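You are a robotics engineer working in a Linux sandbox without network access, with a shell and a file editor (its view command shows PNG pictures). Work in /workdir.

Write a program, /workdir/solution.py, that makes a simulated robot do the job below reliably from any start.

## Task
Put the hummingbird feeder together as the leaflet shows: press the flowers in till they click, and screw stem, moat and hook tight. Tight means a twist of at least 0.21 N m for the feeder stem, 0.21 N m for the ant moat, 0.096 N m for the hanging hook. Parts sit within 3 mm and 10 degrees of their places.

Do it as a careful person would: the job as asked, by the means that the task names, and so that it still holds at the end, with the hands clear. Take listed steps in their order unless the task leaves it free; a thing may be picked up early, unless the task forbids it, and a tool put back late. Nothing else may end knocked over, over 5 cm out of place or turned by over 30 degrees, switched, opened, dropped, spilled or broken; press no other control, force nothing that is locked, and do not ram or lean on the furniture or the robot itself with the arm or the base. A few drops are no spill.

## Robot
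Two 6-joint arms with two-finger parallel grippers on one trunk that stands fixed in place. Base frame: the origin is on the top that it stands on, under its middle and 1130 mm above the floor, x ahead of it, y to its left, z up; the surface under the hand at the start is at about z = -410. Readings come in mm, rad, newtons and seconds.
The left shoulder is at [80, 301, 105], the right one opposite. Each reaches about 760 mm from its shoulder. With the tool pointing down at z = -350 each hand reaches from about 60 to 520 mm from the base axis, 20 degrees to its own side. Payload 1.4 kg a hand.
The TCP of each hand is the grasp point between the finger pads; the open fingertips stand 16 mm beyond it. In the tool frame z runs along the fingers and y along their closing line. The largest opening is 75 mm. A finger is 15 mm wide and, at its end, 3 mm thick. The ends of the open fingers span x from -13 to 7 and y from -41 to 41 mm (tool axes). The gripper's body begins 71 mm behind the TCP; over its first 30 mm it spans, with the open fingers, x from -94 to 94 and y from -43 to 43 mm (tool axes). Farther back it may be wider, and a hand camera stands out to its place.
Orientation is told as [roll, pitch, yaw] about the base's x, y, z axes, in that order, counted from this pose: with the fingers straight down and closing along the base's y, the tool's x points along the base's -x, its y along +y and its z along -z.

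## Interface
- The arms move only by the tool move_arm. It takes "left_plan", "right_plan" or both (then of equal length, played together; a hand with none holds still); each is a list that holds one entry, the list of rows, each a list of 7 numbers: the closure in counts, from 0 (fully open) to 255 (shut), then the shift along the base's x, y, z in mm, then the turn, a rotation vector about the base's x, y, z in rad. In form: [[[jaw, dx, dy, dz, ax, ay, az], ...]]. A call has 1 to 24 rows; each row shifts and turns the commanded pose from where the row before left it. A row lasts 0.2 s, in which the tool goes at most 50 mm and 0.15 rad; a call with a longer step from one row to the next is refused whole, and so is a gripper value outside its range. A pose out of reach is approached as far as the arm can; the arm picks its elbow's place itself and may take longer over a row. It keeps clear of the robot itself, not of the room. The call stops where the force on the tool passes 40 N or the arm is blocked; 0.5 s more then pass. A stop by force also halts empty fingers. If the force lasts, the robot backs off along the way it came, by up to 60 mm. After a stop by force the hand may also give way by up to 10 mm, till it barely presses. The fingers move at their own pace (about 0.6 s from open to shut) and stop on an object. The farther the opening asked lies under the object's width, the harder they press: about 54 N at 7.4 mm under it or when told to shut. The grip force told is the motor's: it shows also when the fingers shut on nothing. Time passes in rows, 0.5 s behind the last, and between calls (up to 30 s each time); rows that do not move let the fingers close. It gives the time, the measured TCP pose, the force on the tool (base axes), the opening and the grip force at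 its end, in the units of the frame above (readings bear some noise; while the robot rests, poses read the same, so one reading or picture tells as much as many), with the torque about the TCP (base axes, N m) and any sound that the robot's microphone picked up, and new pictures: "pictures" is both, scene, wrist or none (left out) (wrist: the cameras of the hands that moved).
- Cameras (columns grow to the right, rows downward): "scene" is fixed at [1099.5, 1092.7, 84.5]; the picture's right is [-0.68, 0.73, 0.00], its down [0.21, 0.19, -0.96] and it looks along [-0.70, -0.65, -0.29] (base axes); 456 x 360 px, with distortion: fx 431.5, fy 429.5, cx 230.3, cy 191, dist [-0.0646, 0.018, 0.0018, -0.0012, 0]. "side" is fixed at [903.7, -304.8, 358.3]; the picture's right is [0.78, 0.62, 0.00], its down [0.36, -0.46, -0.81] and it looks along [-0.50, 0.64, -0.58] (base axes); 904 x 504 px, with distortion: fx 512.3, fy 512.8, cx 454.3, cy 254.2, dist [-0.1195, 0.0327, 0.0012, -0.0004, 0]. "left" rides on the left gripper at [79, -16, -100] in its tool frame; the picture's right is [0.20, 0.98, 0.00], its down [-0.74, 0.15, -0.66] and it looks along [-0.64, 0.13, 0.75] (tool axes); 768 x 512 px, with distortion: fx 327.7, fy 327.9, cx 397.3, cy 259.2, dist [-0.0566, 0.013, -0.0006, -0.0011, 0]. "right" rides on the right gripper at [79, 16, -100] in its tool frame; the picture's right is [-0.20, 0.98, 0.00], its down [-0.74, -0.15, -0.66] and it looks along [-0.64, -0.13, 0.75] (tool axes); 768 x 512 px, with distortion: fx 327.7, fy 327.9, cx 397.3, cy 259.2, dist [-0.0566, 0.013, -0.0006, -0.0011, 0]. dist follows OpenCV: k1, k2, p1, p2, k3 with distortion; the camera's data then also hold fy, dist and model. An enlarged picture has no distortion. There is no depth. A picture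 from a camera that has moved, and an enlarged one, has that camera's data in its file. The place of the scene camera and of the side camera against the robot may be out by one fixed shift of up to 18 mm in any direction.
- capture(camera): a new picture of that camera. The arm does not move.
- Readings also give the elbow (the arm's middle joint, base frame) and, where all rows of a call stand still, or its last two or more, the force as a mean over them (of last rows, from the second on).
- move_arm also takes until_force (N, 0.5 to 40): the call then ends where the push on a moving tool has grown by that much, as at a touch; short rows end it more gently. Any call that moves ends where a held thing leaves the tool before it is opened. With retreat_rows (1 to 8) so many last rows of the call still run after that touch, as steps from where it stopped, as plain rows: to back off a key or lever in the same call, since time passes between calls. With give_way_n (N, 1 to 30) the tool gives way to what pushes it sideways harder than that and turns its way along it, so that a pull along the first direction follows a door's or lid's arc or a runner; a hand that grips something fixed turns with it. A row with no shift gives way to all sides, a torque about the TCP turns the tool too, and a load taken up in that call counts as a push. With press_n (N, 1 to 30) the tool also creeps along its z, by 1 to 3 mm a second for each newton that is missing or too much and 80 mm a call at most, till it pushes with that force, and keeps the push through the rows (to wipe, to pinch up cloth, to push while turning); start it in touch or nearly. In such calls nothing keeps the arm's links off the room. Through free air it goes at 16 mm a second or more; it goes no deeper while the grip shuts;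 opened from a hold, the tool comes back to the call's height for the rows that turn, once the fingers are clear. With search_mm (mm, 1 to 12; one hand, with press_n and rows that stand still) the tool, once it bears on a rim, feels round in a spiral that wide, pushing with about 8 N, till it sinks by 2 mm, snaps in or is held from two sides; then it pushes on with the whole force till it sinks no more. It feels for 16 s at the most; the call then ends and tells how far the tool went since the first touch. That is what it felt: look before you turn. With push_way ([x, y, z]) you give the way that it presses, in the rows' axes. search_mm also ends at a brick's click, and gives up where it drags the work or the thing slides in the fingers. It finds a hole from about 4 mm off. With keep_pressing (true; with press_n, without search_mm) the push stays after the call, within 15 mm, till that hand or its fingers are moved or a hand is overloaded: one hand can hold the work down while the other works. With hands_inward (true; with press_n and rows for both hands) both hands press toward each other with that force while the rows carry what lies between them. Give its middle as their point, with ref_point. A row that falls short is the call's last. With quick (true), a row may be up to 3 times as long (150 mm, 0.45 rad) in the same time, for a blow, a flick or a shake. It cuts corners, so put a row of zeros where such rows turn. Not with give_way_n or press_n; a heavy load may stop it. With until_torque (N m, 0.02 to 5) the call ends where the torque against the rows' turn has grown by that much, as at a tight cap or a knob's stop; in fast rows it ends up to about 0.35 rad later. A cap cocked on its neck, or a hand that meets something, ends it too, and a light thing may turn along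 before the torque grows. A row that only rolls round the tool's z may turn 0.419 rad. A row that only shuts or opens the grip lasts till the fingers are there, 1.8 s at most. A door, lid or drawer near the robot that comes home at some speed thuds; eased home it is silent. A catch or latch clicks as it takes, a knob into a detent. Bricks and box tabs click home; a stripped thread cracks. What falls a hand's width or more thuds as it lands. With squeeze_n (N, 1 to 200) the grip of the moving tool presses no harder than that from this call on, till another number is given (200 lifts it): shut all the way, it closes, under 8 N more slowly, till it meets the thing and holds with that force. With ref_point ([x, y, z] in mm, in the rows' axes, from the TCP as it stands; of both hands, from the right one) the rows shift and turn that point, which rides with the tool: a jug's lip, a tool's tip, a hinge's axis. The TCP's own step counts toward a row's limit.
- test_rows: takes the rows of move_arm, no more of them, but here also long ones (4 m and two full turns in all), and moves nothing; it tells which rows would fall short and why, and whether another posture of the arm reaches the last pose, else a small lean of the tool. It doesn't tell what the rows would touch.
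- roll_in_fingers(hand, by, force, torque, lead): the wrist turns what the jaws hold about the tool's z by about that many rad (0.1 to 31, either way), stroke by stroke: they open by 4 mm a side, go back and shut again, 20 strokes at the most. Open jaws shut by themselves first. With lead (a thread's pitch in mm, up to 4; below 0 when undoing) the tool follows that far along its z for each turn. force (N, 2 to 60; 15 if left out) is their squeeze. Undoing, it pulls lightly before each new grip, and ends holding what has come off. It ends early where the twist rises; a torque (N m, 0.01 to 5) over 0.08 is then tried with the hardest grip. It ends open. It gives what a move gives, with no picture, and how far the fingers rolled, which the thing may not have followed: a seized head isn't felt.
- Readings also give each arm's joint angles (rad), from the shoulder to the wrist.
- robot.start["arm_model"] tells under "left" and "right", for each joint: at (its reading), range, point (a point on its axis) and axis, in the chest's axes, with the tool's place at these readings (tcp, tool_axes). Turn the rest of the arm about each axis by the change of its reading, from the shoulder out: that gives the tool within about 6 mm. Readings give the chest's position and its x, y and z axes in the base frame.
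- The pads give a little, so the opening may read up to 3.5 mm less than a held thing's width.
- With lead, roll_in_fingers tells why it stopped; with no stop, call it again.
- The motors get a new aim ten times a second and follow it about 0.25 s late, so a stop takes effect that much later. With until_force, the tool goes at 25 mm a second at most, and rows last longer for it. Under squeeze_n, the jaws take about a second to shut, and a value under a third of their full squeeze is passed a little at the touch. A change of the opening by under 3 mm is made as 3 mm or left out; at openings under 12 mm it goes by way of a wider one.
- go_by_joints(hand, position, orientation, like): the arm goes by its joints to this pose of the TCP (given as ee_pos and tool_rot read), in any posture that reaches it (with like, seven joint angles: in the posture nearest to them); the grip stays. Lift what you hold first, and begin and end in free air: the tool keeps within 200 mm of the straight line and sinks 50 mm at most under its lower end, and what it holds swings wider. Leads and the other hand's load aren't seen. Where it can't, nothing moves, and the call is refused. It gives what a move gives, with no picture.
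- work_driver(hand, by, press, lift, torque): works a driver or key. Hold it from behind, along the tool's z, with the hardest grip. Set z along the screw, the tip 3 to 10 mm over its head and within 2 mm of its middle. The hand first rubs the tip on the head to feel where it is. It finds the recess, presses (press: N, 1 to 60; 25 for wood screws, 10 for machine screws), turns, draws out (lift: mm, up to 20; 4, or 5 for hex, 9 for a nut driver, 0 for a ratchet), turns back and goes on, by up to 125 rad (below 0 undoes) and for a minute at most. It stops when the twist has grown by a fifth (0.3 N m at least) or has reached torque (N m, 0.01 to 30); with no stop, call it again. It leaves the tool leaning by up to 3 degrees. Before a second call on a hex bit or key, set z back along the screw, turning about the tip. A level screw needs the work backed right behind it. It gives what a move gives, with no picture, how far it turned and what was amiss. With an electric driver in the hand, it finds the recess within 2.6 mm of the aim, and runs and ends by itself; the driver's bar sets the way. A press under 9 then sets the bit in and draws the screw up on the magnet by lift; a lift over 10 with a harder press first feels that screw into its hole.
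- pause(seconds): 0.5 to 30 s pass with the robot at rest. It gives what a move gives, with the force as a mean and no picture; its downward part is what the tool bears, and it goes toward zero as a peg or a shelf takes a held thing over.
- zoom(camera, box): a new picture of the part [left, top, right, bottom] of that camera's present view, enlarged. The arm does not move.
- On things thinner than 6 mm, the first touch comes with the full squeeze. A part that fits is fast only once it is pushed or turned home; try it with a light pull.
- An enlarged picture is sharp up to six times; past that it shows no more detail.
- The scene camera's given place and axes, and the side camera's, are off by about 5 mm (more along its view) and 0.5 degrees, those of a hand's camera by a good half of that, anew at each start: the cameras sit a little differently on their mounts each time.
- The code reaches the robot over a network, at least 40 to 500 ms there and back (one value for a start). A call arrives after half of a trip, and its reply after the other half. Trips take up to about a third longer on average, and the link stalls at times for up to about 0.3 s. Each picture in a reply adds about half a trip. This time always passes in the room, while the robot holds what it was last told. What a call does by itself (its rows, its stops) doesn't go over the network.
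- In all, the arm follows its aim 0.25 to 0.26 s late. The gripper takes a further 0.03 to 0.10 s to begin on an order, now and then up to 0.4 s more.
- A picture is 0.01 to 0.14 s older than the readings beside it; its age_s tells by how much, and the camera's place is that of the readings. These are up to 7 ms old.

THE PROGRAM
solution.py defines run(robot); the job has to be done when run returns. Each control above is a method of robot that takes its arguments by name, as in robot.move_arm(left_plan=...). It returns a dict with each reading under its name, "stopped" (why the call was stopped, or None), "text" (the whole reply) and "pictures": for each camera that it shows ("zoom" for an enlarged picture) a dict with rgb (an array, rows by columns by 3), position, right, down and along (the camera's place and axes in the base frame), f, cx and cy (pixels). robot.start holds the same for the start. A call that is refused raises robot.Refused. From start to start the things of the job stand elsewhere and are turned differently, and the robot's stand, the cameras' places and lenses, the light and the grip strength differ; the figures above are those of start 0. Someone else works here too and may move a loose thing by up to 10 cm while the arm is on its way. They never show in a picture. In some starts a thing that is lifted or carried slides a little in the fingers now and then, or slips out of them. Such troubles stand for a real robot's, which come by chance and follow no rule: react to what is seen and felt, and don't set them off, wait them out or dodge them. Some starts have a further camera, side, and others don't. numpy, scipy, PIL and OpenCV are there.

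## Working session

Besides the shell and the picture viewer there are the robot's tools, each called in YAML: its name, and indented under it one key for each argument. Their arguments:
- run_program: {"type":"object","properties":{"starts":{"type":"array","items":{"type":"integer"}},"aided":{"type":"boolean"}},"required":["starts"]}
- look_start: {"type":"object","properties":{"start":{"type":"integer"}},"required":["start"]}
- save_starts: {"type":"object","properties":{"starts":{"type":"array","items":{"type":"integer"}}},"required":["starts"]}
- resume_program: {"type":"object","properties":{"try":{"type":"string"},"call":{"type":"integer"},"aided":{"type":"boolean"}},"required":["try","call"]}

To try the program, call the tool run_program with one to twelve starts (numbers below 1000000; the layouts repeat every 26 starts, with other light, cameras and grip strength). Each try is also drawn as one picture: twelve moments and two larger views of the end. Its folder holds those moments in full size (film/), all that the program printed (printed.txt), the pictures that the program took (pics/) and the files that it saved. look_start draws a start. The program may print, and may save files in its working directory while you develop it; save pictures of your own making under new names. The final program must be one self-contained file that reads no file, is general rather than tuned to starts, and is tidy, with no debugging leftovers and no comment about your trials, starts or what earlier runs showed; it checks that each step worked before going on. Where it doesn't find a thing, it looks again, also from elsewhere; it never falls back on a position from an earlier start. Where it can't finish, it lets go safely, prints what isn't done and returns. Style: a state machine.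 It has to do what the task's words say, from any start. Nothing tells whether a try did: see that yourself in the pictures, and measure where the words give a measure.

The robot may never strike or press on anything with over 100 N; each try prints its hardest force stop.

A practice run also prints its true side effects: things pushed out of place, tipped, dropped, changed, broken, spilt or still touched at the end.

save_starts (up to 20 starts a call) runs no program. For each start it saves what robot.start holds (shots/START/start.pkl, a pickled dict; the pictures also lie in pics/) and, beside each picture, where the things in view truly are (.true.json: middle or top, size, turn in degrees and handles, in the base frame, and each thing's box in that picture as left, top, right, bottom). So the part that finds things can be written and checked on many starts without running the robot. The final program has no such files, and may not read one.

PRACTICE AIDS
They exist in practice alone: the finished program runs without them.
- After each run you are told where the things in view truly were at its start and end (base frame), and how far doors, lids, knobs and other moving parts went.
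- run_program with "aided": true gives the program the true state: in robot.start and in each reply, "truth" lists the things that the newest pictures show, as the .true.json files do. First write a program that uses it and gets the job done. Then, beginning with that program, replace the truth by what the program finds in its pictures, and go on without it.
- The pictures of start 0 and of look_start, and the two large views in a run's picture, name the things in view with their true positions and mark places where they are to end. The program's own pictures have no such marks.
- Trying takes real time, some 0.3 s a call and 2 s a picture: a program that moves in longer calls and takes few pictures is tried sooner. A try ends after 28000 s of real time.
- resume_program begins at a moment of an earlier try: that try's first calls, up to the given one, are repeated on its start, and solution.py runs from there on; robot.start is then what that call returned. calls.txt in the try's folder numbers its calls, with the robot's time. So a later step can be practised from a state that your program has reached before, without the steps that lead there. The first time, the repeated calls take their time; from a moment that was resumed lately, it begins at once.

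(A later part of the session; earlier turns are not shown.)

```bash
cd /workdir/dev; cat p90_job.py
```

```text
# ---------------------------------------------------------------- the job

State = enum.Enum("State", "SURVEY CHOOSE MAKE_ROOM SEEK APPROACH GRASP SET_DOWN CARRY INSERT "
                           "PRESS RELEASE REGRIP SCREW TIGHTEN CHECK RECOVER FINISH GIVE_UP END")

SETBACKS = 14                              # how many a step may meet with
TIME_LIMIT = 6000.0                        # seconds for the whole job
ROOM = 115                                 # how far the feeder must stand before the robot's shelf
STROKE = 1.7                               # how far the hand rolls to either side, in rad
# Where to try next (mm along and across the heading) when a part does not go in.
PROBES = [(0, 0), (-1.2, 0), (0, 0), (1.2, 0), (0, -1.3), (0, 1.3), (-2.4, -0.6), (2.4, 0.6)]
RIM = (0, 5)                               # so far aside, a small part is sure not to go in
# A lost part of these kinds is likely to have tumbled: it is sought standing only every so often.
DOUBT = {"flower": 4, "hook": 4, "stem": 2, "moat": 2}


class Job:
    """The state machine. Each state is a method that returns the next state."""

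    def __init__(self, robot):
        self.robot = robot
        self.hand = Hand(robot)
        self.bench = None
        self.steps = list(STEPS)
        self.ports = list(PORTS)
        self.part = None                   # the part that the step is about
        self.seat = None                   # how it sits in the fingers, while it is carried
        self.grip = None
        self.grasp_at = None
        self.attitude = None               # its axes as it is to go in
        self.turned = None                 # how far it has been screwed, once it is on its stud
        self.station = np.zeros(3)         # where the feeder stood when the screwing began
        self.idle_twists = []
        self.seated = False
        self.setbacks = 0
        self.complaint = "the time is up"

    def run(self):
        park_right_arm(self.robot)
        state = State.SURVEY
        while state is not State.END:
            note("==", state.name, self.part and self.part.kind)
            try:
                state = getattr(self, state.name.lower())()
            except (Setback, self.robot.Refused) as setback:
                note("SETBACK", setback)
                self.complaint = str(setback)
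                self.setbacks += 1
                state = State.END if state in (State.FINISH, State.GIVE_UP) else State.RECOVER
            spent = self.setbacks > SETBACKS or self.hand.clock > TIME_LIMIT
            if spent and state is not State.END:
                state = State.GIVE_UP
        if self.steps:
            print(f"Not done: {', '.join(step.kind for step in self.steps)} ({self.complaint}).")
        else:
            print("The feeder is put together.")

    # ------------------------------------------------ helpers

    @property
    def step(self):
        return self.steps[0]

    @property
    def holding(self):
        return self.hand.closure > 250 and -4 < self.hand.opening - self.grip.width < 3 \
            and self.hand.opening > 1.2

    @property
    def well_held(self):
        """Whether the part sits straight enough in the fingers to be fitted."""
        kind = self.part.kind
        return angle_between(self.seat.axis, -UP) < (0.65 if kind in ("flower", "shade") else 0.4) \
            and (kind == "flower" or self.grip is GRIPS[kind])

    def needs_room(self, wanted):
        """Whether the feeder should be moved: from under the shelf, or away from a small part."""
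        bench = self.bench
        if bench.stud.pose.p[0] < SHELF[0] + ROOM:
            return self.setbacks < SETBACKS / 2
        tight = bench.hems_in(bench.loose, 105) or self.setbacks > 1 and bench.hems_in(wanted, 150)
        return tight and self.setbacks % 2 == 0 \
            and np.linalg.norm(bench.way_out(self.step.kind)) > 15

    def place(self, height):
        """Where the part's foot belongs when it is at a height over the dish's."""
        feeder = self.bench.feeder
        if self.step.kind != "flower":
            return feeder[0].pose(UP * height)
        cover = next(part for part in feeder if part.kind == "cover")
        return cover.pose(self.ports[0]) + UP * (height - self.step.entry)

    def tool_at(self, height, probe=(0, 0)):
        """The tool's pose that has the part upright at a height over its place, or beside that."""
        tool = Pose(self.place(height), self.attitude) @ self.seat.inverse
        return tool.shifted(turn(UP * heading_of(tool)) @ [*probe, 0])

    def lower(self, probe, first, last):
        """Lowers the part step by step till it bears; returns the height that it has come to."""
        for height in np.linspace(first, last, int(first - last) // 4 + 2):
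            self.hand.move(self.tool_at(height, probe), 2)
            self.part.pose = self.hand.pose @ self.seat
            reached = self.part.pose.p[2] - self.place(0)[2]
            note("  lower", probe, height, self.part.pose.p - self.place(0), truth(self.part), self.hand.sounds)
            if reached > height + 2.3:
                break
        self.feel_held()
        return reached

    def learn_depth(self, reached):
        """Learns how deep the part sits in the fingers from the height at which it bears."""
        hand, part, error = self.hand, self.part, self.step.entry - reached
        hand.relax()
        if abs(error) < (9.5 if part.small else 6):
            sight = part.middle - hand.pose(hand.build.mount.p)
            self.seat = hand.pose.inverse @ (hand.pose @ self.seat).slid(sight, error)

    def travel(self, pose):
        """Takes the hand, with what it carries, to a pose in free air."""
        hand = self.hand
        if hand.off(pose.shifted(UP * (hand.pose.p[2] - pose.p[2]))) > 12:
            load = self.seat and Part(self.part.kind, self.seat)
            room = Room(hand, self.bench.obstacles, hand.opening, load)
            hand.go(room.route(pose.shifted(UP * 9), self.bench.floor))
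        hand.come_down(pose)

    def views_from(self, outlooks):
        """Views from those outlooks that can be reached, which are varied after a setback."""
        hand, views = self.hand, []
        swing = self.setbacks % 5 * (-1) ** self.setbacks
        hand.set_opening(75)
        for bearing, distance, z, yaw, tilt in outlooks:
            pose = outlook_pose(hand, (bearing + 2 * swing, distance, z, yaw + 6 * swing, tilt))
            path = Room(hand, self.bench.things, hand.opening).route(pose, self.bench.floor)
            if path:
                hand.go(path + path[-1:] * 4)
                views.append(hand.look())
        return views

    def see_held(self, view):
        """Learns how the part sits in the fingers.

        A picture hardly tells its depth in them, so that is kept unless a wide part has slid. Nor
        does it tell how the shiny hook leans.
        """
        self.feel_held()
        part, tool, best = self.part, self.hand.pose, None
        spin = 0.1 if part.kind in ("flower", "cover") else 0.01
        lean = 0.012 if self.grip is GRIPS["hook"] else 0.15
        for slack, shift, tilt in ((3, [1.5, 1.5, 0.05], 0.012),
                                   (12, [8, 8, 0.5 if part.small else 8], lean)):
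            if best is None or best.share < 0.7:
                part.pose = tool @ self.seat
                result = fit(view, [part], self.bench.things, slack, shift, tilt, spin)
                note("   held", slack, result.share, (tool @ self.seat).step_to(result.pose)[:3], np.degrees((tool @ self.seat).step_to(result.pose)[3:5]), truth(part), result.pose.p - UP * TABLE_Z)
                if best is None or result.share > best.share + 0.12:
                    best = result
        if best.good:
            self.seat = tool.inverse @ best.pose
        part.pose = tool @ self.seat
        return best.good

    def see_fitted(self):
        """Whether the part is seen at its place on the feeder."""
        hand, bench, part = self.hand, self.bench, self.part
        for rise in (0, 30):
            hand.lift(rise)
            view = hand.look()
            bench.see_feeder(view)
            trial = copy.copy(part)
            result = measure(view, trial, but(bench.things, part), 0, 0.05, 0.03)
            note("check", result.share, trial.pose.p - part.pose.p, np.degrees(trial.pose.axis[:2]), spot(view, [part], 3)[1], truth(part), truth(bench.feeder[0]))
            if result.good:
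                if part.kind in ("ring", "flower"):
                    foot = trial.pose.p if part.kind == "ring" else part.pose.p
                    part.pose = Pose(foot, trial.pose.levelled().R)
                return True
        return spot(view, [part], 3)[1] > 0.1

    def feel_held(self):
        if not self.holding:
            raise Setback(f"the {self.part.kind} has slipped out of the fingers")

    def roll(self, first, last, stride, lead=0.0):
        """The postures that roll the upright hand about the part from one heading to another."""
        headings = np.linspace(first, last, int(abs(last - first) / stride) + 2)
        return self.hand.through(self.hand.goal, [
            grasp_pose(self.part, heading, 0).shifted(UP * lead * (heading - first) / 2 / np.pi)
            for heading in headings])

    def stroke_ends(self):
        """The heading of the hand now, and at the start and at the end of a stroke."""
        outward = self.hand.bearing(self.part.pose.p)
        start = STROKE
        if self.part.kind == "hook":
            start -= (outward + STROKE - self.part.pose.spin) % np.pi
        return (outward + wrap(heading_of(self.hand.pose) - outward), outward + start,
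                outward - STROKE + 0.06)

    def counter_creep(self):
        """The jaws drag the feeder a little at each grip, so they are aimed toward its station."""
        here = self.bench.feeder[0].pose.p
        if np.linalg.norm(self.station - here) > 15:
            self.station = here
        self.bench.shift_feeder(np.clip(0.3 * (self.station - here), -1.5, 1.5))

    def count_stroke(self, start):
        """Notes how far the part has turned since a heading, and where the feeder has slid to."""
        hand, part, angle = self.hand, self.part, start - self.stroke_ends()[0]
        self.turned += angle
        self.bench.shift_feeder(hand.pose(PAD_END) - part.pose.p)
        foot = part.pose.p - UP * PITCH * angle / 2 / np.pi
        part.pose = Pose(foot, turn(UP * heading_of(hand.pose)))

    def let_go(self):
        self.hand.relax()
        self.hand.set_opening(self.grip.opening if self.grip else 75)
        self.seat = None

    def get_clear(self):
        if self.bench:
            self.hand.lift(min(60, self.bench.top + 80 - self.hand.pose.p[2]))

    # ------------------------------------------------ states

    def survey(self):
        self.bench = Bench(*survey(self.hand))
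        note("bench", [(p.kind, truth(p)) for p in self.bench.things], [p.kind for p in self.bench.unseen])
        return State.CHOOSE

    def choose(self):
        """Picks the part for the next step; one that has gone missing is sought first."""
        if not self.steps:
            return State.FINISH
        parts, missing = ([part for part in group if part.kind == self.step.kind]
                          for group in (self.bench.loose, self.bench.unseen))
        if self.needs_room(parts + missing):
            return State.MAKE_ROOM
        if not parts or (missing and self.setbacks % 3 == 1):
            return State.SEEK
        self.part = min(parts, key=lambda part: (
            part.tries, not self.bench.lies_on_feeder(part), not part.upright, part.pose.p[0]))
        self.part.tries += 1
        self.grip = grip_for(self.part)
        return State.APPROACH

    def make_room(self):
        """Takes the feeder by the stud on its top and moves it to a roomier place."""
        hand, bench, stud = self.hand, self.bench, self.bench.stud
        self.grip = grip_for(stud)
        hand.set_opening(self.grip.opening)
        pose = best_posture(hand, Room(hand, bench.obstacles, self.grip.opening),
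                            grasp_choices(hand, stud), (0, 40))
        if pose is None:
            raise Setback("the hand cannot get at the feeder")
        self.travel(pose.shifted(UP * 25))
        seen = bench.see_feeder(hand.look())
        if not seen or np.linalg.norm(bench.stud.pose.p - stud.pose.p) > 10:
            raise Setback("the feeder is not where it was")
        pose, way = pose.shifted(bench.stud.pose.p - stud.pose.p), bench.way_out(self.step.kind)
        hand.settle(pose, 1.0)
        hand.set_opening(0)
        note("stud", hand.opening, way, truth(bench.feeder[0]))
        if not self.holding:
            raise Setback("the fingers missed the feeder")
        for shift, stride in ((UP * 8, 3), (way + UP * 8, 5), (way - UP * 2, 2)):
            hand.move(pose.shifted(shift), stride)
            note("  shifted", hand.pose.p - pose.p, truth(bench.feeder[0]))
        bench.shift_feeder(hand.pose.p - pose.p)
        self.let_go()
        hand.lift(45)
        seen = bench.see_feeder(hand.look())
        if not seen or np.linalg.norm(bench.stud.pose.p - stud.pose.p - way) > 25:
            raise Setback("the feeder has not come along")
        self.setbacks += 1
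        return State.CHOOSE

    def seek(self):
        """Looks all over the table, and from close by where the part was last or seems to be."""
        hand, bench = self.hand, self.bench
        part = [part for part in bench.unseen if part.kind == self.step.kind][-1]
        overview = self.views_from(OVERVIEW)
        if (self.setbacks + 1) % DOUBT.get(part.kind, 1) == 0 and bench.seek(overview, part.kind):
            return State.CHOOSE
        for _ in range(3):
            place = part.pose.p
            views = self.views_from(outlooks_round(hand, place, max(-270, bench.top + 45)))
            if not part.small and bench.seek(views, part.kind):
                return State.CHOOSE
            centre = stray_colour(views + overview, part, bench.things, bench.top + 20)
            if centre is None:
                break
            if np.linalg.norm((centre - place)[:2]) < 70:
                if bench.seek_fallen(views, part, centre):
                    return State.CHOOSE
                break
            part.pose = standing(part.kind, centre).pose
        raise Setback(f"the {part.kind} is not in sight")

    def approach(self):
        """Brings the open hand over the part, looking at it from high up and then from close by."""
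        hand, bench, part = self.hand, self.bench, self.part
        hand.set_opening(self.grip.opening)
        rise, pose = 80, None
        for _ in range(6):
            if rise == 80 or pose is None:
                room = Room(hand, but(bench.obstacles, part), self.grip.opening)
                pose = best_posture(hand, room, grasp_choices(hand, part))
                if pose is None:
                    raise Setback(f"the hand cannot get at the {part.kind}")
            self.travel(pose.shifted(UP * min(rise, 130 * -pose.axis[2] - 25)))
            before, view = part.pose, hand.look()
            if part not in bench.see_loose(view, before.p):
                bench.lose(part)
                raise Setback(f"the {part.kind} is not where it was")
            by_wire = self.grip is GRIPS["hook"]
            if by_wire:
                find_spin(hand.look_closer(view, part.middle, 40), part)
            shift = part.pose.p - before.p
            note("look", rise, shift, np.degrees(part.pose.spin), "yaw", np.degrees(wrap(heading_of(pose) - hand.bearing(pose.p))), "tilt", np.degrees(np.arcsin(-pose.R[2, 0])), truth(part))
            askew = by_wire and abs(wrap(heading_of(pose) - part.pose.spin, np.pi)) > 0.65
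            if np.linalg.norm(shift) > (25 if rise == 80 else 6) or (askew and rise < 80):
                rise = 80
            elif rise == 80:
                rise, pose = 25, None
            else:
                self.grasp_at = pose.shifted(shift)
                return State.GRASP
        raise Setback(f"the {part.kind} does not keep its place")

    def grasp(self):
        """Takes the part, lifts it and sees how it sits in the fingers."""
        hand, part = self.hand, self.part
        hand.settle(self.grasp_at.shifted(UP * 11), 1.2)
        hand.move(self.grasp_at, 4)
        note("at grasp", hand.pose.step_to(self.grasp_at)[:3], truth(part))
        if hand.pose.p[2] - self.grasp_at.p[2] > 7:
            raise Setback(f"something keeps the fingers from the {part.kind}")
        hand.shut()
        note("closed", hand.opening, truth(part))
        if not self.holding:
            self.bench.lose(part)
            raise Setback(f"the fingers missed the {part.kind}")
        if part.kind == "cover":
            part.show_ports()
        if self.grip is GRIPS["hook"]:
            part.pose = Pose(part.pose.p, turn(UP * heading_of(hand.pose)))
        seat, hold = hand.pose.inverse @ part.pose, UP * self.grip.z
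        if not part.upright:                   # the jaws have squared it, and they centre it
            seat = seat.turned(turn_onto(seat.axis, unit(seat.axis * [1, 0, 1])), seat(hold))
        self.seat = seat.shifted((self.grasp_at.inverse(part.pose(hold)) - seat(hold)) * [0, 1, 0])
        self.bench.loose.remove(part)
        self.hand.lift(45)
        seen = self.see_held(hand.look())
        return State.CARRY if self.well_held and (seen or not part.small) else State.SET_DOWN

    def set_down(self):
        """Puts a badly held part down within easy reach, as upright as may be, to take it anew."""
        hand, bench, part = self.hand, self.bench, self.part
        room = Room(hand, bench.obstacles, self.grip.opening)
        held = Part(part.kind, self.seat)
        pose = best_posture(hand, room, rest_choices(hand, held, bench.obstacles))
        if pose is None:
            raise Setback(f"there is no room to set the {part.kind} down")
        self.travel(pose.shifted(UP * 15))
        self.feel_held()
        for depth in (-1, 2, 5):
            hand.move(pose.shifted(-UP * depth), 2)
            note("  set", depth, (hand.pose @ self.seat).p - UP * TABLE_Z, np.degrees(angle_between((hand.pose @ self.seat).axis, UP)), "tilt", np.degrees(np.arcsin(-pose.R[2, 0])), truth(part))
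            if hand.pose.p[2] > pose.p[2] - depth + 1.5:
                break
        part.pose = hand.pose @ self.seat
        self.let_go()
        if angle_between(part.pose.axis, UP) < part.tipping:
            part.pose = Pose([*part.pose.p[:2], TABLE_Z], part.pose.levelled().R)
            bench.loose.append(part)
        else:
            bench.lose(part)
        self.setbacks += 1
        self.complaint = f"the {part.kind} cannot be held straight"
        hand.lift(60)
        note("  left", truth(part))
        return State.CHOOSE

    def carry(self):
        """Brings the part over its place and finds the feeder there."""
        hand, bench, step = self.hand, self.bench, self.step
        near = [part for part in bench.things if step.kind != "flower" or part.kind != "cover"]
        room = Room(hand, near, self.grip.width + 8)
        for aside in ((0, 0, 0), (0, 0, 0), (30, 90, 20), (30, -90, 20)):
            place = self.place(step.home)
            pose = best_posture(hand, room, place_choices(hand, self.seat, Pose(place)))
            if pose is None:
                raise Setback(f"the hand cannot bring the {step.kind} to its place")
            self.travel(pose.shifted(UP * (bench.top + 22 - place[2]) + aside))
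            view = hand.look()
            self.see_held(view)
            seen = bench.see_feeder(view, [self.part])
            if seen and np.linalg.norm(self.place(step.home) - place) < 15:
                self.attitude = self.part.pose.levelled().R
                return State.INSERT
        raise Setback("the feeder is not where it was")

    def insert(self):
        """Lowers the part till it bears, and tries again close by if it did not go in.

        A small part goes in by only a little, so it is first set on the rim for comparison.
        """
        hand, bench, step, part = self.hand, self.bench, self.step, self.part
        hand.sounds = ""
        if part.small:
            hand.come_down(self.tool_at(step.entry + 9, RIM))
            self.learn_depth(self.lower(RIM, step.entry + 2, step.entry - 13))
        for probe in PROBES:
            hand.come_down(self.tool_at(step.entry + 9))
            view, before = hand.look(), self.place(0)
            self.see_held(view)
            bench.see_feeder(view, [part])
            if np.linalg.norm(self.place(0) - before) > 10:
                raise Setback("the feeder is not where it was")
            if part.small:
                view = hand.look_closer(view, self.place(step.entry + 4), 20)
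                bench.see_feeder(view, [part], close=True)
            hand.settle(self.tool_at(step.entry + 2, probe), 0.6)
            reached = self.lower(probe, step.entry - 2.5, step.rest - 4)
            if -5 < reached - step.rest < min(6, 0.5 * (step.entry - step.rest)):
                return State.PRESS if step.kind == "flower" else State.RELEASE
            hand.relax()
            if not part.small:
                self.learn_depth(reached)
        raise Setback(f"the {part.kind} does not go in")

    def press(self):
        """Presses a flower in till it clicks."""
        hand = self.hand
        hand.relax()
        joints = hand.joints
        for force in range(10, 70, 5):
            if "snap" in hand.sounds or not hand.follow([joints] * 3, press=force):
                break
            note("  press", force, hand.push, (hand.pose @ self.seat).p - self.place(0), truth(self.part), hand.sounds)
        for _ in range(2):                     # eases off without a pull, which could undo it
            hand.relax()
            note("  eased", hand.push, (hand.pose @ self.seat).p - self.place(0), truth(self.part))
        if "snap" not in hand.sounds:
            raise Setback("the flower does not click")
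        return State.RELEASE

    def release(self):
        """Leaves the part on the feeder."""
        part = self.part
        part.pose = Pose(self.place(self.step.rest), part.pose.levelled().R)
        self.let_go()
        self.bench.feeder.append(part)
        self.hand.lift(45)
        if not self.step.twist:
            return State.CHECK
        self.turned, self.seated, self.idle_twists = 0.0, False, []
        return State.REGRIP

    def regrip(self):
        """Rolls the open hand back and takes a new grip on the part that is being screwed."""
        hand, part = self.hand, self.part
        now, start, _ = self.stroke_ends()
        pose = grasp_pose(part, start, 0)
        if hand.pose.p[2] > pose.p[2] + 15:
            self.travel(pose.shifted(UP * 40))
        else:
            hand.go(self.roll(now, start, 0.135))
            hand.come_down(pose)
        view, before = hand.look(), part.pose.p
        if not self.bench.see_feeder(view) or np.linalg.norm(part.pose.p - before) > 10:
            raise Setback("the feeder is not where it was")
        self.bench.see_feeder(hand.look_closer(view, part.pose(UP * self.grip.z), 30), close=True)
        self.counter_creep()
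        pose = grasp_pose(part, start, 0)
        hand.settle(pose, 1.0)
        hand.set_opening(0)
        note("regrip", hand.opening, hand.pose.step_to(pose)[:3], truth(part), (self.station - part.pose.p)[:2])
        if not self.holding:
            raise Setback(f"the fingers missed the {part.kind}")
        return State.TIGHTEN if self.seated else State.SCREW

    def screw(self):
        """Turns the part to the end of the stroke, or till it meets its seat."""
        hand, part = self.hand, self.part
        to_go = 2 * np.pi * (self.step.rest - self.step.home) / PITCH - self.turned
        if to_go < -6 * np.pi:
            raise Setback(f"the {part.kind} does not come to its seat")
        stride, twist = (0.075, 0.15) if to_go > 2.2 * np.pi else (0.05, 0.1)
        now, _, end = self.stroke_ends()
        path = self.roll(now, end, stride, PITCH)
        if not path:
            raise Setback("the hand cannot roll that far")
        hand.follow(path[:1] * 2, press=16, until_force=5)
        hand.follow(path[:1] * 2, press=16)
        for first in range(0, len(path), 24):
            if not self.seated:
                self.seated = not hand.follow(path[first:first + 24], press=16, until_torque=twist)
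                self.idle_twists += [] if self.seated else [hand.twist]
                note("  stroke", self.seated, hand.twist, (hand.pose(PAD_END) - part.pose(UP * self.grip.z)), np.degrees(hand.pose.axis[:2]), truth(part), truth(self.bench.feeder[0]), hand.sounds)
        hand.relax()
        self.count_stroke(now)
        if self.seated:
            return State.TIGHTEN
        self.let_go()
        return State.REGRIP

    def tighten(self):
        """Bears down, so that the dish does not turn along, and twists till it is tight."""
        hand, step = self.hand, self.step
        idle = np.clip(np.median(self.idle_twists or [0.05]), 0.02, 0.15)
        now, _, end = self.stroke_ends()
        path, twists = self.roll(now, min(now, max(end - 0.1, now - 0.9)), 0.025), []
        if not path:
            raise Setback("the hand cannot roll that far")
        hand.follow(path[:1] * 2, press=16)
        press = 28.0
        for joints in path:
            hand.follow([joints] * 2, press=press)
            press = np.clip(press + 0.3 * (31 - hand.push), 20, 50)
            twists.append(hand.twist - idle)
            note("  tighten", twists[-1], (hand.joints - hand.aim)[5] * 1000, truth(self.part), truth(self.bench.feeder[0]), hand.sounds, press, hand.push)
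            twist = np.median(twists[-5:]) if len(twists) >= 5 else 0.0
            if twist > step.twist + 0.07 or (len(twists) >= 9 and twist < 0.04):
                break
        hand.follow([hand.joints] * 2, press=0.75 * press)
        hand.follow([hand.goal] * 2)
        self.count_stroke(now)
        if "crack" in hand.sounds:
            self.complaint = f"the thread of the {step.kind} has cracked"
            return State.GIVE_UP
        self.seated = len(twists) < 9 or twist >= 0.04
        if not self.seated and now - end > 0.6:
            return State.SCREW
        self.let_go()
        if twist <= step.twist + 0.07:
            return State.REGRIP
        note("tight after", self.turned / 2 / np.pi, "idle", idle)
        self.hand.lift(45)
        return State.CHECK

    def check(self):
        """Sees whether the part is at its place, and ticks the step off."""
        step, part = self.step, self.part
        part.pose = Pose(self.place(step.home), part.pose.R)
        if not self.see_fitted() and not step.twist:
            self.bench.lose(part)
            raise Setback(f"the {part.kind} is not on the feeder")
        if part.kind == "flower":
            self.ports.pop(0)
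        self.steps.pop(0)
        self.part, self.turned, self.setbacks = None, None, 0
        return State.CHOOSE

    def recover(self):
        """Gets clear after a setback and takes the step up again."""
        self.hand.relax()
        empty = self.hand.opening < 1.2
        if self.bench is None:
            return State.SURVEY
        if self.seat and self.holding:
            self.get_clear()
            return State.CARRY if self.well_held and self.setbacks % 3 else State.SET_DOWN
        if self.seat:
            note("LOST", truth(self.part), self.hand.pose.p - UP * TABLE_Z)
            self.part.pose = self.hand.pose @ self.seat
            self.bench.lose(self.part)
        self.let_go()
        self.get_clear()
        if self.turned is not None and (
                empty or self.turned == 0 and (self.setbacks % 4 == 3 or not self.see_fitted())):
            self.bench.lose(self.part)
            self.turned = None
        return State.CHOOSE if self.turned is None else State.REGRIP

    def finish(self):
        self.travel(outlook_pose(self.hand, OVERVIEW[0]))
        return State.END

    def give_up(self):
        """Sets down what the hand holds and gets clear."""
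        if self.seat and self.holding:
            with contextlib.suppress(Setback):
                self.set_down()
        self.let_go()
        self.get_clear()
        return State.END


def run(robot):
    Job(robot).run()
```

```bash
cd /workdir/dev; cat p50_hand.py p60_survey.py
```

```text
# ---------------------------------------------------------------- moving the hand

class Setback(Exception):
    """A step did not work out and has to be taken up again."""


class Hand:
    """The left arm, steered in true poses, with its gripper and camera."""

    TRAIL = np.array([4, 12, 6.5, 7, 5, 4]) / 1000     # how far each joint trails its command
    DRAW_IN = 4.0
    STIFFNESS = np.array([80, 80, 80, 10, 10, 10])     # N m per rad

    def __init__(self, robot):
        self.robot = robot
        start = robot.start
        self.chain = Chain(start)
        self.build = Build(self.chain,
                           tool_reading(start).inverse @ camera_reading(start["pictures"]["left"]))
        self.aim = self.goal = np.array(start["left_joint angles"])[REAL_JOINTS]
        self.way = self.trim = np.zeros(6)
        self.lean = 0.0
        self.closure = 0.0
        self.sounds = ""
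        self.table_colour = np.ones(3)
        self.read(start)

    def read(self, reply):
        joints = np.array(reply["left_joint angles"])[REAL_JOINTS]
        tool, points, axes = self.chain.frames(joints)
        slopes = np.vstack([np.cross(axes, tool.p - points).T / 0.15, axes.T / 0.001])
        error = tool.step_to(tool_reading(reply)) / np.repeat([0.15, 0.001], 3)
        joints += np.linalg.solve(slopes.T @ slopes + np.eye(6) / 0.0007 ** 2, slopes.T @ error)
        self.joints = joints
        self.clock = reply["t"]
        self.opening = reply["left_grip_width"]
        self.push, self.twist = reply["left_ft_force"][2], reply["left_ft_torque"][2]
        self.sounds += "".join(line for line in reply.get("text", "").splitlines()
                               if line.startswith("heard"))

    @property
    def pose(self):
        return self.build.tool(self.joints, self.lean)

    def command(self, aims, **options):
        """Commands the joints through the aims; tells whether the arm was left to do so."""
        last, rows, swivel = self.chain.pose(self.aim), [], self.joints[0]
        for aim in aims:
            if abs(aim[0] - swivel) > 0.008:
                self.lean, swivel = np.sign(aim[0] - swivel), aim[0]
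            goal = self.chain.pose(aim)
            length = np.linalg.norm(last.step_to(goal).reshape(2, 3), axis=1)
            for left in range(int(np.max(length / [48, 0.145])) + 1, 0, -1):
                step = last.step_to(goal) / left
                step = np.r_[step[:3].round(1), step[3:].round(3)]
                last = last.nudged(step)
                rows.append([self.closure, *step.tolist()])
        for first in range(0, len(rows), 24):
            reply = self.robot.move_arm(left_plan=[rows[first:first + 24]], **options)
            self.read(reply)
            if reply["stopped"] or "out of reach" in reply["text"]:
                self.aim = self.goal = self.joints
                self.way = self.trim = np.zeros(6)
                return False
        reached = self.chain.solve(last, aim)
        self.aim = aim if reached is None else reached
        return True

    def follow(self, path, press=0.0, **options):
        """Takes the joints through some postures, leading them by as much as they trail.

        With press, they are also led by what makes the tool bear down with that force.
        """
        aims = []
        give = 1 / self.STIFFNESS + self.build.errors[[9, 9, 10, 11, 11, 11]]
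        for joints in path:
            self.way = np.clip(self.way + (joints - self.goal) / 0.002, -1, 1)
            self.goal = joints
            load = self.chain.torques(joints, self.chain.pose(joints)(PAD_END), -press * UP)
            aims.append(joints + self.TRAIL * self.way + self.trim + give * load)
        return self.command(aims, **options)

    def go(self, path):
        """Follows a path on which nothing should be in the way."""
        if not path:
            raise Setback("the arm has no way there")
        if not self.follow(path):
            raise Setback("the arm was stopped on its way")

    def sweep(self, first, last):
        """The postures on the way from one to another by the joints."""
        poses = [self.chain.pose(joints) for joints in np.linspace(first, last, 9)]
        longest = np.max([np.linalg.norm(a.step_to(b).reshape(2, 3), axis=1)
                          for a, b in zip(poses, poses[1:])], 0)
        return list(np.linspace(first, last, int(8 * np.max(longest / [32, 0.11])) + 2)[1:])

    def through(self, joints, poses):
        """The postures that lead on from one through some poses; none if they are out of reach."""
        path = [joints]
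        for pose in poses:
            path.append(self.build.solve(pose, path[-1], self.lean, 0.0))
            if path[-1] is None:
                return []
        return path[1:]

    def line(self, joints, pose, stride):
        """The postures, stride mm apart, on a straight line to a pose."""
        start = self.build.tool(joints, self.lean)
        step = start.step_to(pose)
        count = int(max(np.linalg.norm(step[:3]) / stride, np.linalg.norm(step[3:]) / 0.1)) + 1
        return self.through(joints, [start.nudged(step * (i + 1) / count) for i in range(count)])

    def move(self, pose, stride=10.0):
        path = self.line(self.goal, pose, stride)
        self.go(path + path[-1:])

    def off(self, pose):
        """How far the tool is from a pose, in mm; height and turn count less."""
        return np.linalg.norm(self.pose.step_to(pose) * [1, 1, 0.4, 30, 30, 15])

    def come_down(self, pose, rise=9.0):
        """Comes down onto a pose in free air, each joint from one side; learns from the miss."""
        top = self.line(self.goal, pose.shifted(UP * rise), 10)
        down = top and self.line(top[-1], pose, 3.1)
        if down:
            travel = down[-1] - top[-1]
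            sway = np.where(travel > 0.001, -1, 1) * np.maximum(0, 0.008 - np.abs(travel))
            down = top + [top[-1] + sway, top[-1]] + down + down[-1:] * 3
        self.go(down)
        miss = self.goal - self.joints
        note("  down", self.pose.step_to(pose)[:3], (self.trim * 1000).round(), self.way.round(1))
        trim = self.trim + (0.45 if np.abs(miss).max() < 0.02 else 0.9) * miss
        self.trim = np.clip(trim, -0.012, 0.012)
        self.aim = self.aim - (trim - self.trim)   # more than friction: the command has strayed

    def settle(self, pose, tolerance):
        for _ in range(4):
            if self.off(pose) > tolerance:
                self.come_down(pose)
        if self.off(pose) > tolerance + 2.5:
            raise Setback("the hand does not come to its place")

    def lift(self, height):
        """Goes straight up, by less if the arm does not reach so high.

        The arm draws in as its joints reverse, so it is aimed outward by as much.
        """
        outward = turn(UP * self.bearing(self.pose.p)) @ [self.DRAW_IN, 0, 0]
        for rise in np.arange(height, 0, -10):
            levels = np.linspace(min(8, rise), rise, int(rise / 10) + 1)
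            path = self.through(self.goal, [self.pose.shifted(outward + UP * z) for z in levels])
            if path:
                return self.go(path + path[-1:])

    def relax(self):
        self.goal, self.way = self.joints, np.zeros(6)
        self.command([self.joints] * 2)

    def set_opening(self, opening):
        self.closure = float(np.clip(round(255 * (1 - opening / 75)), 0, 255))
        self.command([self.aim])

    def shut(self):
        """Shuts the fingers softly, so that they do not fling a light part, and then firmly."""
        self.closure = 255.0
        for squeeze in (8, 200):
            self.command([self.aim], squeeze_n=squeeze)

    def picture(self):
        return self.robot.capture(camera="left")["pictures"]["left"]

    def look(self):
        return self.view(self.picture(), self.pose, self.opening)

    def look_closer(self, view, point, radius):
        """An enlarged picture of what lies round a point in the present view."""
        half = np.clip(radius * view.scale(point), 43, 250) * np.array([1.5, 1])
        centre = np.clip(view.project(point), half, view.size - half)
        box = np.r_[centre - half, centre + half].astype(int).tolist()
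        picture = self.robot.zoom(camera="left", box=box)["pictures"]["zoom"]
        return self.view(picture, self.pose, self.opening)

    def view(self, picture, tool, opening):
        """A picture with its true camera, and with the hand itself masked."""
        view = View(picture, tool @ self.build.mount, self.table_colour)
        for piece in hand_pieces(opening):
            view.hide(tool(piece))
        return view

    def guess(self, pose):
        """A posture from which to seek the joints for a pose."""
        outward = self.bearing(pose.p)
        return np.array([-outward, 1.2, 1.3, 0.5, 1.57, wrap(heading_of(pose) - outward)])

    def posture(self, pose):
        return self.build.solve(pose, self.guess(pose))

    def bearing(self, point):
        x, y, _ = point - self.chain.points[0]
        return np.arctan2(y, x)

    def facing(self, point, yaw=0.0, tilt=0.0):
        return turn(UP * (self.bearing(point) + yaw)) @ turn([0, -tilt, 0]) @ DOWNWARD

# ---------------------------------------------------------------- getting one's bearings

# Outlooks: bearing (deg) and distance from the arm's base, height, yaw and tilt (deg) of the tool.
CLOSE_UPS = [(48, 440, -240, 0, 10), (42, 400, -240, 80, 0), (20, 370, -230, -75, 0),
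             (5, 280, -260, 0, 20), (0, 400, -240, 60, -15), (-15, 400, -230, 100, 0),
             (-40, 400, -250, 0, 0), (-35, 300, -240, -50, 15), (-25, 290, -250, 20, 25),
             (-5, 330, -270, 0, -5)]
OVERVIEW = [(-38, 300, -90, 0, -20), (-30, 330, -90, 0, -3), (0, 320, -90, 0, -5),
            (35, 350, -90, 0, -18), (42, 380, -90, 0, 0)]
LANDMARKS = ["dish", "ring", "guard", "cover", "shade", "moat", "stem"]


def park_right_arm(robot):
    shift = np.array([300, -250, 112]) - robot.start["right_ee_pos"]
    count = int(np.linalg.norm(shift) / 35) + 1
    robot.move_arm(right_plan=[[[0, *(shift / count).tolist(), 0, 0, 0]] * count])


def outlook_pose(hand, outlook):
    bearing, distance, z, yaw, tilt = outlook
    point = hand.chain.points[0] * [1, 1, 0] + turn(UP * np.radians(bearing)) @ [distance, 0, z]
    return Pose(point, hand.facing(point, np.radians(yaw), np.radians(tilt)))


def outlooks_round(hand, point, z):
    """Outlooks on a place on the table from three sides."""
    distance = np.linalg.norm((point - hand.chain.points[0])[:2])
    reach = np.clip(distance - 50, 300, 400)
    return [(np.degrees(hand.bearing(point) + side * 110 / distance), reach, z, -40 * side,
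             np.clip((distance - reach - 50) / 5, -20, 15)) for side in (-1, 0, 1)]


def visit(hand, outlook):
    """Takes a picture from an outlook; returns it with the joint readings."""
    joints = hand.posture(outlook_pose(hand, outlook))
    if joints is not None:
        hand.go(hand.sweep(hand.joints, joints) + [joints] * 4)
    return hand.picture(), hand.joints, hand.lean, hand.opening


def shot_view(hand, shot):
    picture, joints, lean, opening = shot
    return hand.view(picture, hand.build.tool(joints, lean), opening)


def table_colour(view):
    """The commonest colour on the part of the table before the arm."""
    points = np.stack(np.mgrid[260:500:6, 100:550:6, TABLE_Z:TABLE_Z + 1], -1).reshape(1, -1, 3)
    pixels = view.project(points)
    return np.median(view.sample(pixels)[view.shows(pixels)], 0)


def see_fingertips(hand):
    """Pixels of both fingertips at several openings, which tie the camera to the fingers."""
    tips = []
    for opening in (20, 48, 75):
        hand.set_opening(opening)
        picture = hand.robot.zoom(camera="left", box=[250, 120, 550, 320])["pictures"]["zoom"]
        view = View(picture, hand.build.mount, hand.table_colour)
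        for side in (-1, 1):
            point = (FINGERTIP + [0, hand.opening / 2, 0]) * [1, side, 1]
            pixel = find_fingertip(view, point)
            if pixel is not None:
                tips.append((view, point, pixel))
    return tips


def survey(hand):
    """Looks over the table and learns the arm's errors; returns the views and the larger parts."""
    hand.table_colour = table_colour(shot_view(hand, visit(hand, OVERVIEW[2])))
    tips = see_fingertips(hand)
    shots = [visit(hand, outlook) for outlook in CLOSE_UPS]
    tips += see_fingertips(hand)
    shots += [visit(hand, outlook) for outlook in OVERVIEW]
    if len(tips) < 4:
        raise Setback("the fingertips cannot be made out")
    views = [shot_view(hand, shot) for shot in shots[len(CLOSE_UPS):]]
    parts = [Part(kind, Pose([0, 0, TABLE_Z])) for kind in LANDMARKS]
    places = {part.kind: part.pose.p for part in parts
              if search(views, part, [], sink=8, tilt=0.03)}
    for radius, sink, tilt in ((40, 8, 0.03), (8, 2, 0.01), (8, 2, 0.01)):
        surveys = []
        for shot in shots:
            view = shot_view(hand, shot)
            parts = [Part(kind, Pose(place)) for kind, place in places.items()]
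            fits = {part.kind: measure(view, part, but(parts, part), radius, sink, tilt)
                    for part in parts}
            fits = {kind: result for kind, result in fits.items() if result.share > 0.65}
            if fits:
                surveys.append((shot[1], shot[2], view.pose, fits))
        if len(surveys) < 6:
            raise Setback("too few of the parts are in sight")
        hand.build, places = calibrate(hand.build, surveys, tips, places)
        note("survey", [len(s[3]) for s in surveys], len(tips))
    return ([shot_view(hand, shot) for shot in shots[::-1]],
            [Part(kind, Pose(place)) for kind, place in places.items()])
```

```bash
cd /workdir/dev; cat p70_plan.py p80_bench.py
```

```text
# ---------------------------------------------------------------- planning

# How a part is held: distance of the hold from its axis, height of the fingertips on it, width
# there, opening on the way, and the tilt of the hand that suits it best.
Grip = namedtuple("Grip", "offset z width opening tilt")
GRIPS = {
    "ring": Grip(88.2, 1.0, 4, 16, 0.0), "guard": Grip(0, 5.5, 26, 42, 0.0),
    "cover": Grip(0, 12.5, 28, 44, 0.0), "flower": Grip(0, 13.0, 24, 33, 0.3),
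    "stem": Grip(0, 68.0, 22, 40, 0.0), "shade": Grip(0, 26.5, 26, 42, 0.0),
    "moat": Grip(0, 11.0, 48, 64, 0.0), "hook": Grip(0, 42.0, 3.6, 44, 0.2),
    "stud": Grip(0, 2.0, 5.8, 24, 0.0),
}
# The same for a part that has tumbled; z is the point of its axis that the fingers close on.
HOLDS = {kind: grip._replace(z=grip.z + 4) for kind, grip in GRIPS.items()} | {
    "stem": Grip(0, 52.0, 10, 32, 0.0), "hook": Grip(0, 6.5, 20, 38, 0.0)}
CAMERA_ARM = np.array(list(itertools.product((-15, 98), (-32, 6), (-128, -88))))
SHELF = (170, -45)                         # front and underside of the top that the robot stands on
WRIST = circle(33, 0, 8).repeat(2, 0) + np.tile([(-44, 0, -100), (-44, 0, -170)], (8, 1))


def planes(points):
    return np.unique(ConvexHull(points).equations.round(3), axis=0)


class Room:
    """Tells how far the hand, with what it holds, stays from some parts and from the table."""

    def __init__(self, hand, parts, opening, load=None):
        self.hand = hand
        self.clouds = [(part, part.pose(surface(part.kind))) for part in parts]
        self.pieces = [*hand_pieces(opening), CAMERA_ARM, WRIST]
        if load is not None:
            rim = circle(load.radius, 0, 12) * 1.04
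            self.pieces.append(load.pose(np.vstack([rim, rim + UP * load.height])))
        self.planes = [planes(piece) for piece in self.pieces]

    def gaps(self, joints):
        """The gap between each piece of the hand and the parts, in mm; last, that of the wrist."""
        tool = self.hand.build.tool(joints)
        near = [cloud for part, cloud in self.clouds
                if np.linalg.norm(part.middle - tool([0, 0, -60])) < part.size + 210]
        points = np.vstack([*near, [[0, 0, 1e4]]])
        local = tool.inverse(points)
        gaps = [np.max(local @ faces[:, :3].T + faces[:, 3], 1).min() for faces in self.planes]
        _, centres, axes = self.hand.chain.frames(joints)
        forearm = (centres[2] + 2 * centres[3]) / 3
        motors = np.array([centres[3], centres[4] + 25 * axes[4], forearm])
        return np.r_[gaps, np.linalg.norm(points[:, None] - motors, axis=2).min() - 58]

    def cramp(self, joints):
        """A price for a posture in which the hand works close to things; inf if it hits them."""
        tool = self.hand.build.tool(joints)
        gaps = self.gaps(joints)
        fingers, rest = gaps[1:3].min(), np.delete(gaps, [1, 2]).min()
        corners = tool(np.vstack([HOUSING, CAMERA_ARM]))
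        if tool(np.vstack(self.pieces[1:5]))[:, 2].min() < TABLE_Z:
            return np.inf
        rest = min(rest, corners[:, 2].min() - TABLE_Z)
        if fingers < -2 or rest < 5 or self.headroom(joints) < 12:
            return np.inf
        leaflet = np.min(corners[:, 0] + 0.8 * (corners[:, 2] - TABLE_Z)) - 240
        stretch = max(0, 0.75 - joints[2])
        return (1 / np.clip(fingers, 1.5, 6) + 3 * max(0, 1.5 - fingers) + 4 / min(rest, 30)
                + max(0, -leaflet) / 15 + 4 * stretch ** 2)

    def headroom(self, joints):
        """The gap between the hand, the elbow or the wrist and the top that the robot stands on."""
        x, _, z = self.hand.build.tool(joints)(np.vstack([HOUSING, CAMERA_ARM, WRIST])).T
        motors = np.maximum(0, self.hand.chain.frames(joints)[1][2:4] - [SHELF[0], 0, 0])
        return min(np.maximum(x - SHELF[0], SHELF[1] - z).min(),
                   np.min(np.hypot(motors[:, 0], motors[:, 2]) - [52, 48]))

    def free(self, path, floor):
        corners = np.vstack(self.pieces)
        return all(self.hand.build.tool(joints)(corners)[:, 2].min() > floor
                   and self.gaps(joints).min() > 14 for joints in path)

    def route(self, pose, floor):
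        """Postures that take the hand to a pose, over floor and whatever is in the way."""
        hand = self.hand
        start, goal = hand.pose, hand.posture(pose)
        if goal is None:
            return []
        low, high = sorted([start.p[2], pose.p[2]])
        for level in [*np.arange(high, 0, 15), *np.arange(high - 15, low, -15)]:
            up = hand.line(hand.joints, start.shifted(UP * max(0, level - start.p[2])), 22)
            down = hand.line(goal, pose.shifted(UP * max(0, level - pose.p[2])), 18)
            if up and down:
                across = hand.sweep(up[-1], down[-1])
                path = up + up[-1:] + across + down[::-1] + [goal]
                if self.free(across, floor) and min(map(self.headroom, path)) > 6:
                    return path
        return []


def best_posture(hand, room, choices, rises=(0, 25, 70)):
    """Of some (price, tool pose) choices, the cheapest that can be reached from above."""
    best = (np.inf, None)
    for price, pose in sorted(choices, key=lambda choice: choice[0]):
        if price + 0.3 >= best[0]:
            break
        joints, worst = hand.guess(pose), 0.0
        for rise in rises:
            joints = hand.build.solve(pose.shifted(UP * rise), joints, margin=0.12)
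            worst = np.inf if joints is None else max(worst, room.cramp(joints))
            if price + worst >= best[0]:
                break
        else:
            best = (price + worst, pose)
    return best[1]


def grip_for(part):
    return (GRIPS if part.upright else HOLDS)[part.kind]


def grasp_pose(part, heading, tilt, side=1):
    """The tool's pose on a part; the jaws close across the heading."""
    grip, corner = grip_for(part), 3 * abs(np.sin(tilt))
    R = turn(UP * heading) @ turn([0, -tilt, 0]) @ DOWNWARD
    point = part.pose(UP * grip.z + side * grip.offset * R[:, 1] @ part.pose.R * [1, 1, 0])
    if part.upright:
        point[2] += corner
    else:
        point += 5 * R[:, 2]
        point[2] = max(point[2], max(part.lowest, TABLE_Z) + 1 + corner)
    return Pose(point - R @ PAD_END, R)


def grasp_choices(hand, part):
    """(price, tool pose) for the ways in which a part can be taken."""
    spin, axis = part.pose.spin, part.pose.axis
    headings = {"ring": spin + np.radians(np.arange(0, 360, 60)),
                "flower": spin + np.radians(np.arange(18, 360, 36)),
                "hook": spin + np.radians(np.add.outer([0, 180], [-30, -15, 0, 15, 30]).ravel())}
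    outward = hand.bearing(part.pose.p)
    headings = headings.get(part.kind, outward + np.radians(np.arange(-105, 106, 15)))
    if abs(axis[2]) < 0.96 and part.kind != "ring":
        about = np.add.outer([0, np.pi], np.arange(-3, 4) * 0.22).ravel()
        headings = np.arctan2(axis[1], axis[0]) + about
    for heading in headings[np.abs(wrap(headings - outward)) < 2.0]:
        for tilt in np.radians(np.arange(-15 if part.upright else -40, 61, 5)):
            for side in (1, -1) if part.kind == "ring" else (1,):
                pose = grasp_pose(part, heading, tilt, side)
                if part.upright:
                    askew = abs(np.sin(heading - spin)) if part.kind == "hook" else 0
                    price = 1.5 * abs(tilt - GRIPS[part.kind].tilt) + askew
                else:
                    askew = abs(pose.R[:, 1] @ axis)
                    price = 2 * angle_between(pose.axis, -axis) + 2 * askew + 6 * askew ** 2
                yield price + 0.15 * abs(wrap(heading - outward)), pose


def place_choices(hand, seat, place):
    """(price, tool pose) for putting a held part at a place, turned any way about its axis."""
    tool = Pose(place.p, turn_onto(UP, place.axis)) @ seat.inverse
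    for yaw in np.radians(np.arange(-105, 106, 15)):
        yield 0.15 * abs(yaw), tool.turned(
            turn(place.axis * (hand.bearing(place.p) + yaw - heading_of(tool))), place.p)


def free_spots(hand, radius, others):
    """(price, place) for the roomiest places on the table within easy reach."""
    points = np.vstack([part.pose(surface(part.kind)) for part in others])[:, :2]
    spots = []
    for bearing, distance in itertools.product(np.radians(range(-50, 51, 10)), range(320, 441, 40)):
        place = hand.chain.points[0] * [1, 1, 0] + turn(UP * bearing) @ [distance, 0, TABLE_Z]
        nearest = np.linalg.norm(points - place[:2], axis=1).min()
        free = min(nearest, place[0] - TABLE[0, 0]) - radius
        spots += [(40 / min(free, 100) + max(0, 390 - place[0]) / 30, place)] if free > 25 else []
    return sorted(spots, key=lambda entry: entry[0])[:12]


def rest_choices(hand, held, others):
    """(price, tool pose) for setting a held part, given in tool axes, down on a free spot.

    What cannot be stood up is laid down with its top toward the arm, for a better grasp.
    """
    for crowding, place in free_spots(hand, held.radius, others):
        for price, pose in place_choices(hand, held.pose, Pose(place)):
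            back = rotvec(turn_onto(pose.axis, -UP))
            leans = np.linalg.norm(back) - np.array([0, 0.3, 0.6, 0.75, 0.9])
            laid = [lean for lean in leans if lean > held.tipping + 0.25]
            stood = [] if laid and held.kind == "flower" else np.linspace(0, 0.7 * held.tipping, 4)
            for lean in [*stood, *laid]:
                leaning = pose.turned(turn(unit(back) * lean), place)
                part = Part(held.kind, leaning @ held.pose)
                x, y, _ = part.pose.axis @ turn(UP * hand.bearing(place))
                awkward = 3 * lean / held.tipping
                if lean in laid:
                    astray = abs(np.arctan2(abs(y), x) - 2.2)
                    awkward = 5 + lean + 8 * max(0, lean - 1.5) + 2 * astray
                yield price + crowding + awkward, leaning.shifted(UP * (TABLE_Z - part.lowest))

# ---------------------------------------------------------------- what stands where

HOLDER_LIFT = 5.0                          # how high the flowers stand in their holder
NUDGE = 115.0                              # how far someone may have moved a thing


def standing(kind, place):
    return Part(kind, Pose([*place[:2], TABLE_Z + (HOLDER_LIFT if kind == "flower" else 0)]))


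class Bench:
    """The feeder so far, the loose parts whose places are known, and those yet to be found."""

    def __init__(self, views, landmarks):
        self.feeder = [part for part in landmarks if part.kind == "dish"]
        self.loose = but(landmarks, *self.feeder)
        self.holder = []
        found = [part.kind for part in landmarks]
        self.unseen = [standing(step.kind, TABLE.mean(0))
                       for step in STEPS if step.kind not in found]
        if not self.feeder:
            raise Setback("the dish is not in sight")
        for kind in dict.fromkeys(part.kind for part in self.unseen):
            self.seek(views, kind)

    @property
    def things(self):
        return self.feeder + self.loose

    @property
    def obstacles(self):
        return self.things + self.holder

    @property
    def top(self):
        """The height of the feeder as it is so far."""
        return max(part.pose.p[2] + part.height for part in self.feeder)

    @property
    def floor(self):
        """The height above which no loose part is met, wherever it may have been moved."""
        parts = self.loose + self.unseen + self.feeder[:1]
        return TABLE_Z + 14 + max(part.height for part in parts)

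    @property
    def stud(self):
        return Part("stud", Pose([*self.feeder[0].pose.p[:2], self.top - 10]))

    def distance(self, part):
        """How far a part is from the feeder's axis."""
        return np.linalg.norm((part.middle - self.feeder[0].middle)[:2])

    def lies_on_feeder(self, part):
        return self.distance(part) < 90 and part.lowest > TABLE_Z + 8

    def hems_in(self, parts, reach):
        """Whether a small one of the parts is on the table within reach of the feeder's axis."""
        return any(part.small and self.distance(part) < reach and not self.lies_on_feeder(part)
                   for part in parts)

    def way_out(self, kind):
        """The shift that takes the feeder past the other things to a roomy place before the robot.

        Parts of the kind that are missing count as being where they were last.
        """
        here = self.feeder[0].pose.p
        others = self.loose + self.holder + [part for part in self.unseen if part.kind == kind]
        points = np.vstack([UP] + [part.pose(surface(part.kind)) for part in others
                                   if not self.lies_on_feeder(part)])

        def merit(shift):
            gaps = np.linalg.norm((points - np.linspace(here, here + shift, 6)[:, None])[..., :2],
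                                  axis=-1)
            bump = np.max(np.minimum(gaps[0], 100) - gaps, initial=0)
            return min(gaps[-1].min(), 140) - 3 * bump - 0.05 * np.linalg.norm(shift)

        places = itertools.product(range(320, 381, 20), range(240, 421, 20), [here[2]])
        return max((place - here for place in places), key=merit)

    def found(self, part, view):
        if part.upright:
            part.pose = part.pose.levelled(part.middle)
            if part.kind in MARKS:
                find_spin(view, part)
            if part.kind == "flower" and abs(part.pose.p[2] - TABLE_Z - HOLDER_LIFT) < 2:
                self.holder = [standing("socket", part.pose.p)] + [
                    old for old in self.holder if np.linalg.norm(old.pose.p - part.pose.p) > 20]
        if part in self.unseen:
            self.unseen.remove(part)
            self.loose.append(part)

    def lose(self, part):
        self.feeder, self.loose = but(self.feeder, part), but(self.loose, part)
        self.unseen.append(standing(part.kind, part.middle))

    def seek(self, views, kind):
        """Seeks the unseen parts of a kind, standing upright anywhere; tells if any is found."""
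        alike = [part for part in self.unseen if part.kind == kind]
        view = search(views, alike[0], self.things)
        if view:
            self.found(alike[0], view)
            for view in [view, *views]:
                self.seek_near(view, [p for p in alike if p in self.unseen], alike[0].pose.p)
        return view is not None

    def seek_fallen(self, views, part, centre):
        """Seeks a part in any pose about a centre; tells whether it is found."""
        if not find_attitude(views, part, self.things, centre):
            return False
        if part.upright and any(np.linalg.norm((socket.middle - part.middle)[:2]) < 9
                                for socket in self.holder):
            part.pose = standing(part.kind, part.middle).pose
        self.found(part, max(views, key=lambda view: view.frames(centre, -20)))
        return True

    def seek_near(self, view, parts, place=None):
        """Seeks parts round a place, or else round their own; returns those that it finds."""
        seen = []
        for part in parts:
            known = but(self.things, *but(parts, *seen))
            trial = copy.copy(part) if place is None else standing(part.kind, place)
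            if measure(view.without(known), trial, known, NUDGE).good:
                part.pose = trial.pose
                self.found(part, view)
                seen.append(part)
            elif place is not None:
                break
        return seen

    def see_loose(self, view, place):
        """Measures the loose parts round a place anew; returns those that are seen."""
        near = [part for part in self.loose if np.linalg.norm(part.pose.p - place) < 170
                and view.frames(part.middle, 0)]
        upright = [part for part in near if part.upright]
        seen = [part for part in upright if measure(view, part, but(self.things, part), 8).good]
        for part in seen:
            self.found(part, view)
        seen += self.seek_near(view, but(upright, *seen))
        seen += [part for part in but(near, *upright)
                 if see_tumbled(view, part, but(self.things, part))]
        return seen + self.seek_near(view, [p for p in self.unseen if p.kind == "flower"], place)

    def see_feeder(self, view, held=(), close=False):
        """Measures the feeder anew and tells whether it is seen.

        The ring and the shade have some play. So the ring counts only where too little else is in
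        sight, and so does the shade once the moat is on.
        """
        first = self.feeder[0].pose
        seats = [first.inverse @ part.pose for part in self.feeder]
        playing = ["ring"] + ["shade" for part in self.feeder if part.kind == "moat"]
        core = [part for part in self.feeder if part.kind not in playing]
        cover = [part for part in core if part.kind == "cover"]
        for radius in (0,) if close else (0, 20, NUDGE):
            start = first
            if radius:
                start = first.shifted(spot(view.without(held), self.feeder, radius)[0])
                self.put_feeder(start, seats)
                if cover:
                    trial = copy.copy(cover[0])
                    find_spin(view, trial)
                    start = start.turned(trial.pose.R @ cover[0].pose.R.T)
            for parts, sink in ((core, 0.05), (self.feeder, 2.0))[:1 if close else 2]:
                self.put_feeder(start, seats)
                result = fit(view, parts, [*but(self.things, *parts), *held], 1.5 if close else 5,
                             np.array([3, 3, sink]), 0.002, 0.002 if close or not cover else 0.06)
                note("   feeder", radius, close, len(parts), result.share, round(result.length), first.step_to(result.pose)[:3], np.degrees(first.step_to(result.pose)[5]), truth(core[0]))
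                if result.good and result.length > (15 if close else 80):
                    pose = result.pose.levelled(result.pose(UP * 50))
                    self.put_feeder(pose.shifted(UP * (first.p[2] - pose.p[2])), seats)
                    return True
            self.put_feeder(first, seats)
        return False

    def shift_feeder(self, shift):
        for part in self.feeder:
            part.pose = part.pose.shifted(shift * [1, 1, 0])

    def put_feeder(self, pose, seats):
        for part, seat in zip(self.feeder, seats):
            part.pose = pose @ seat
```

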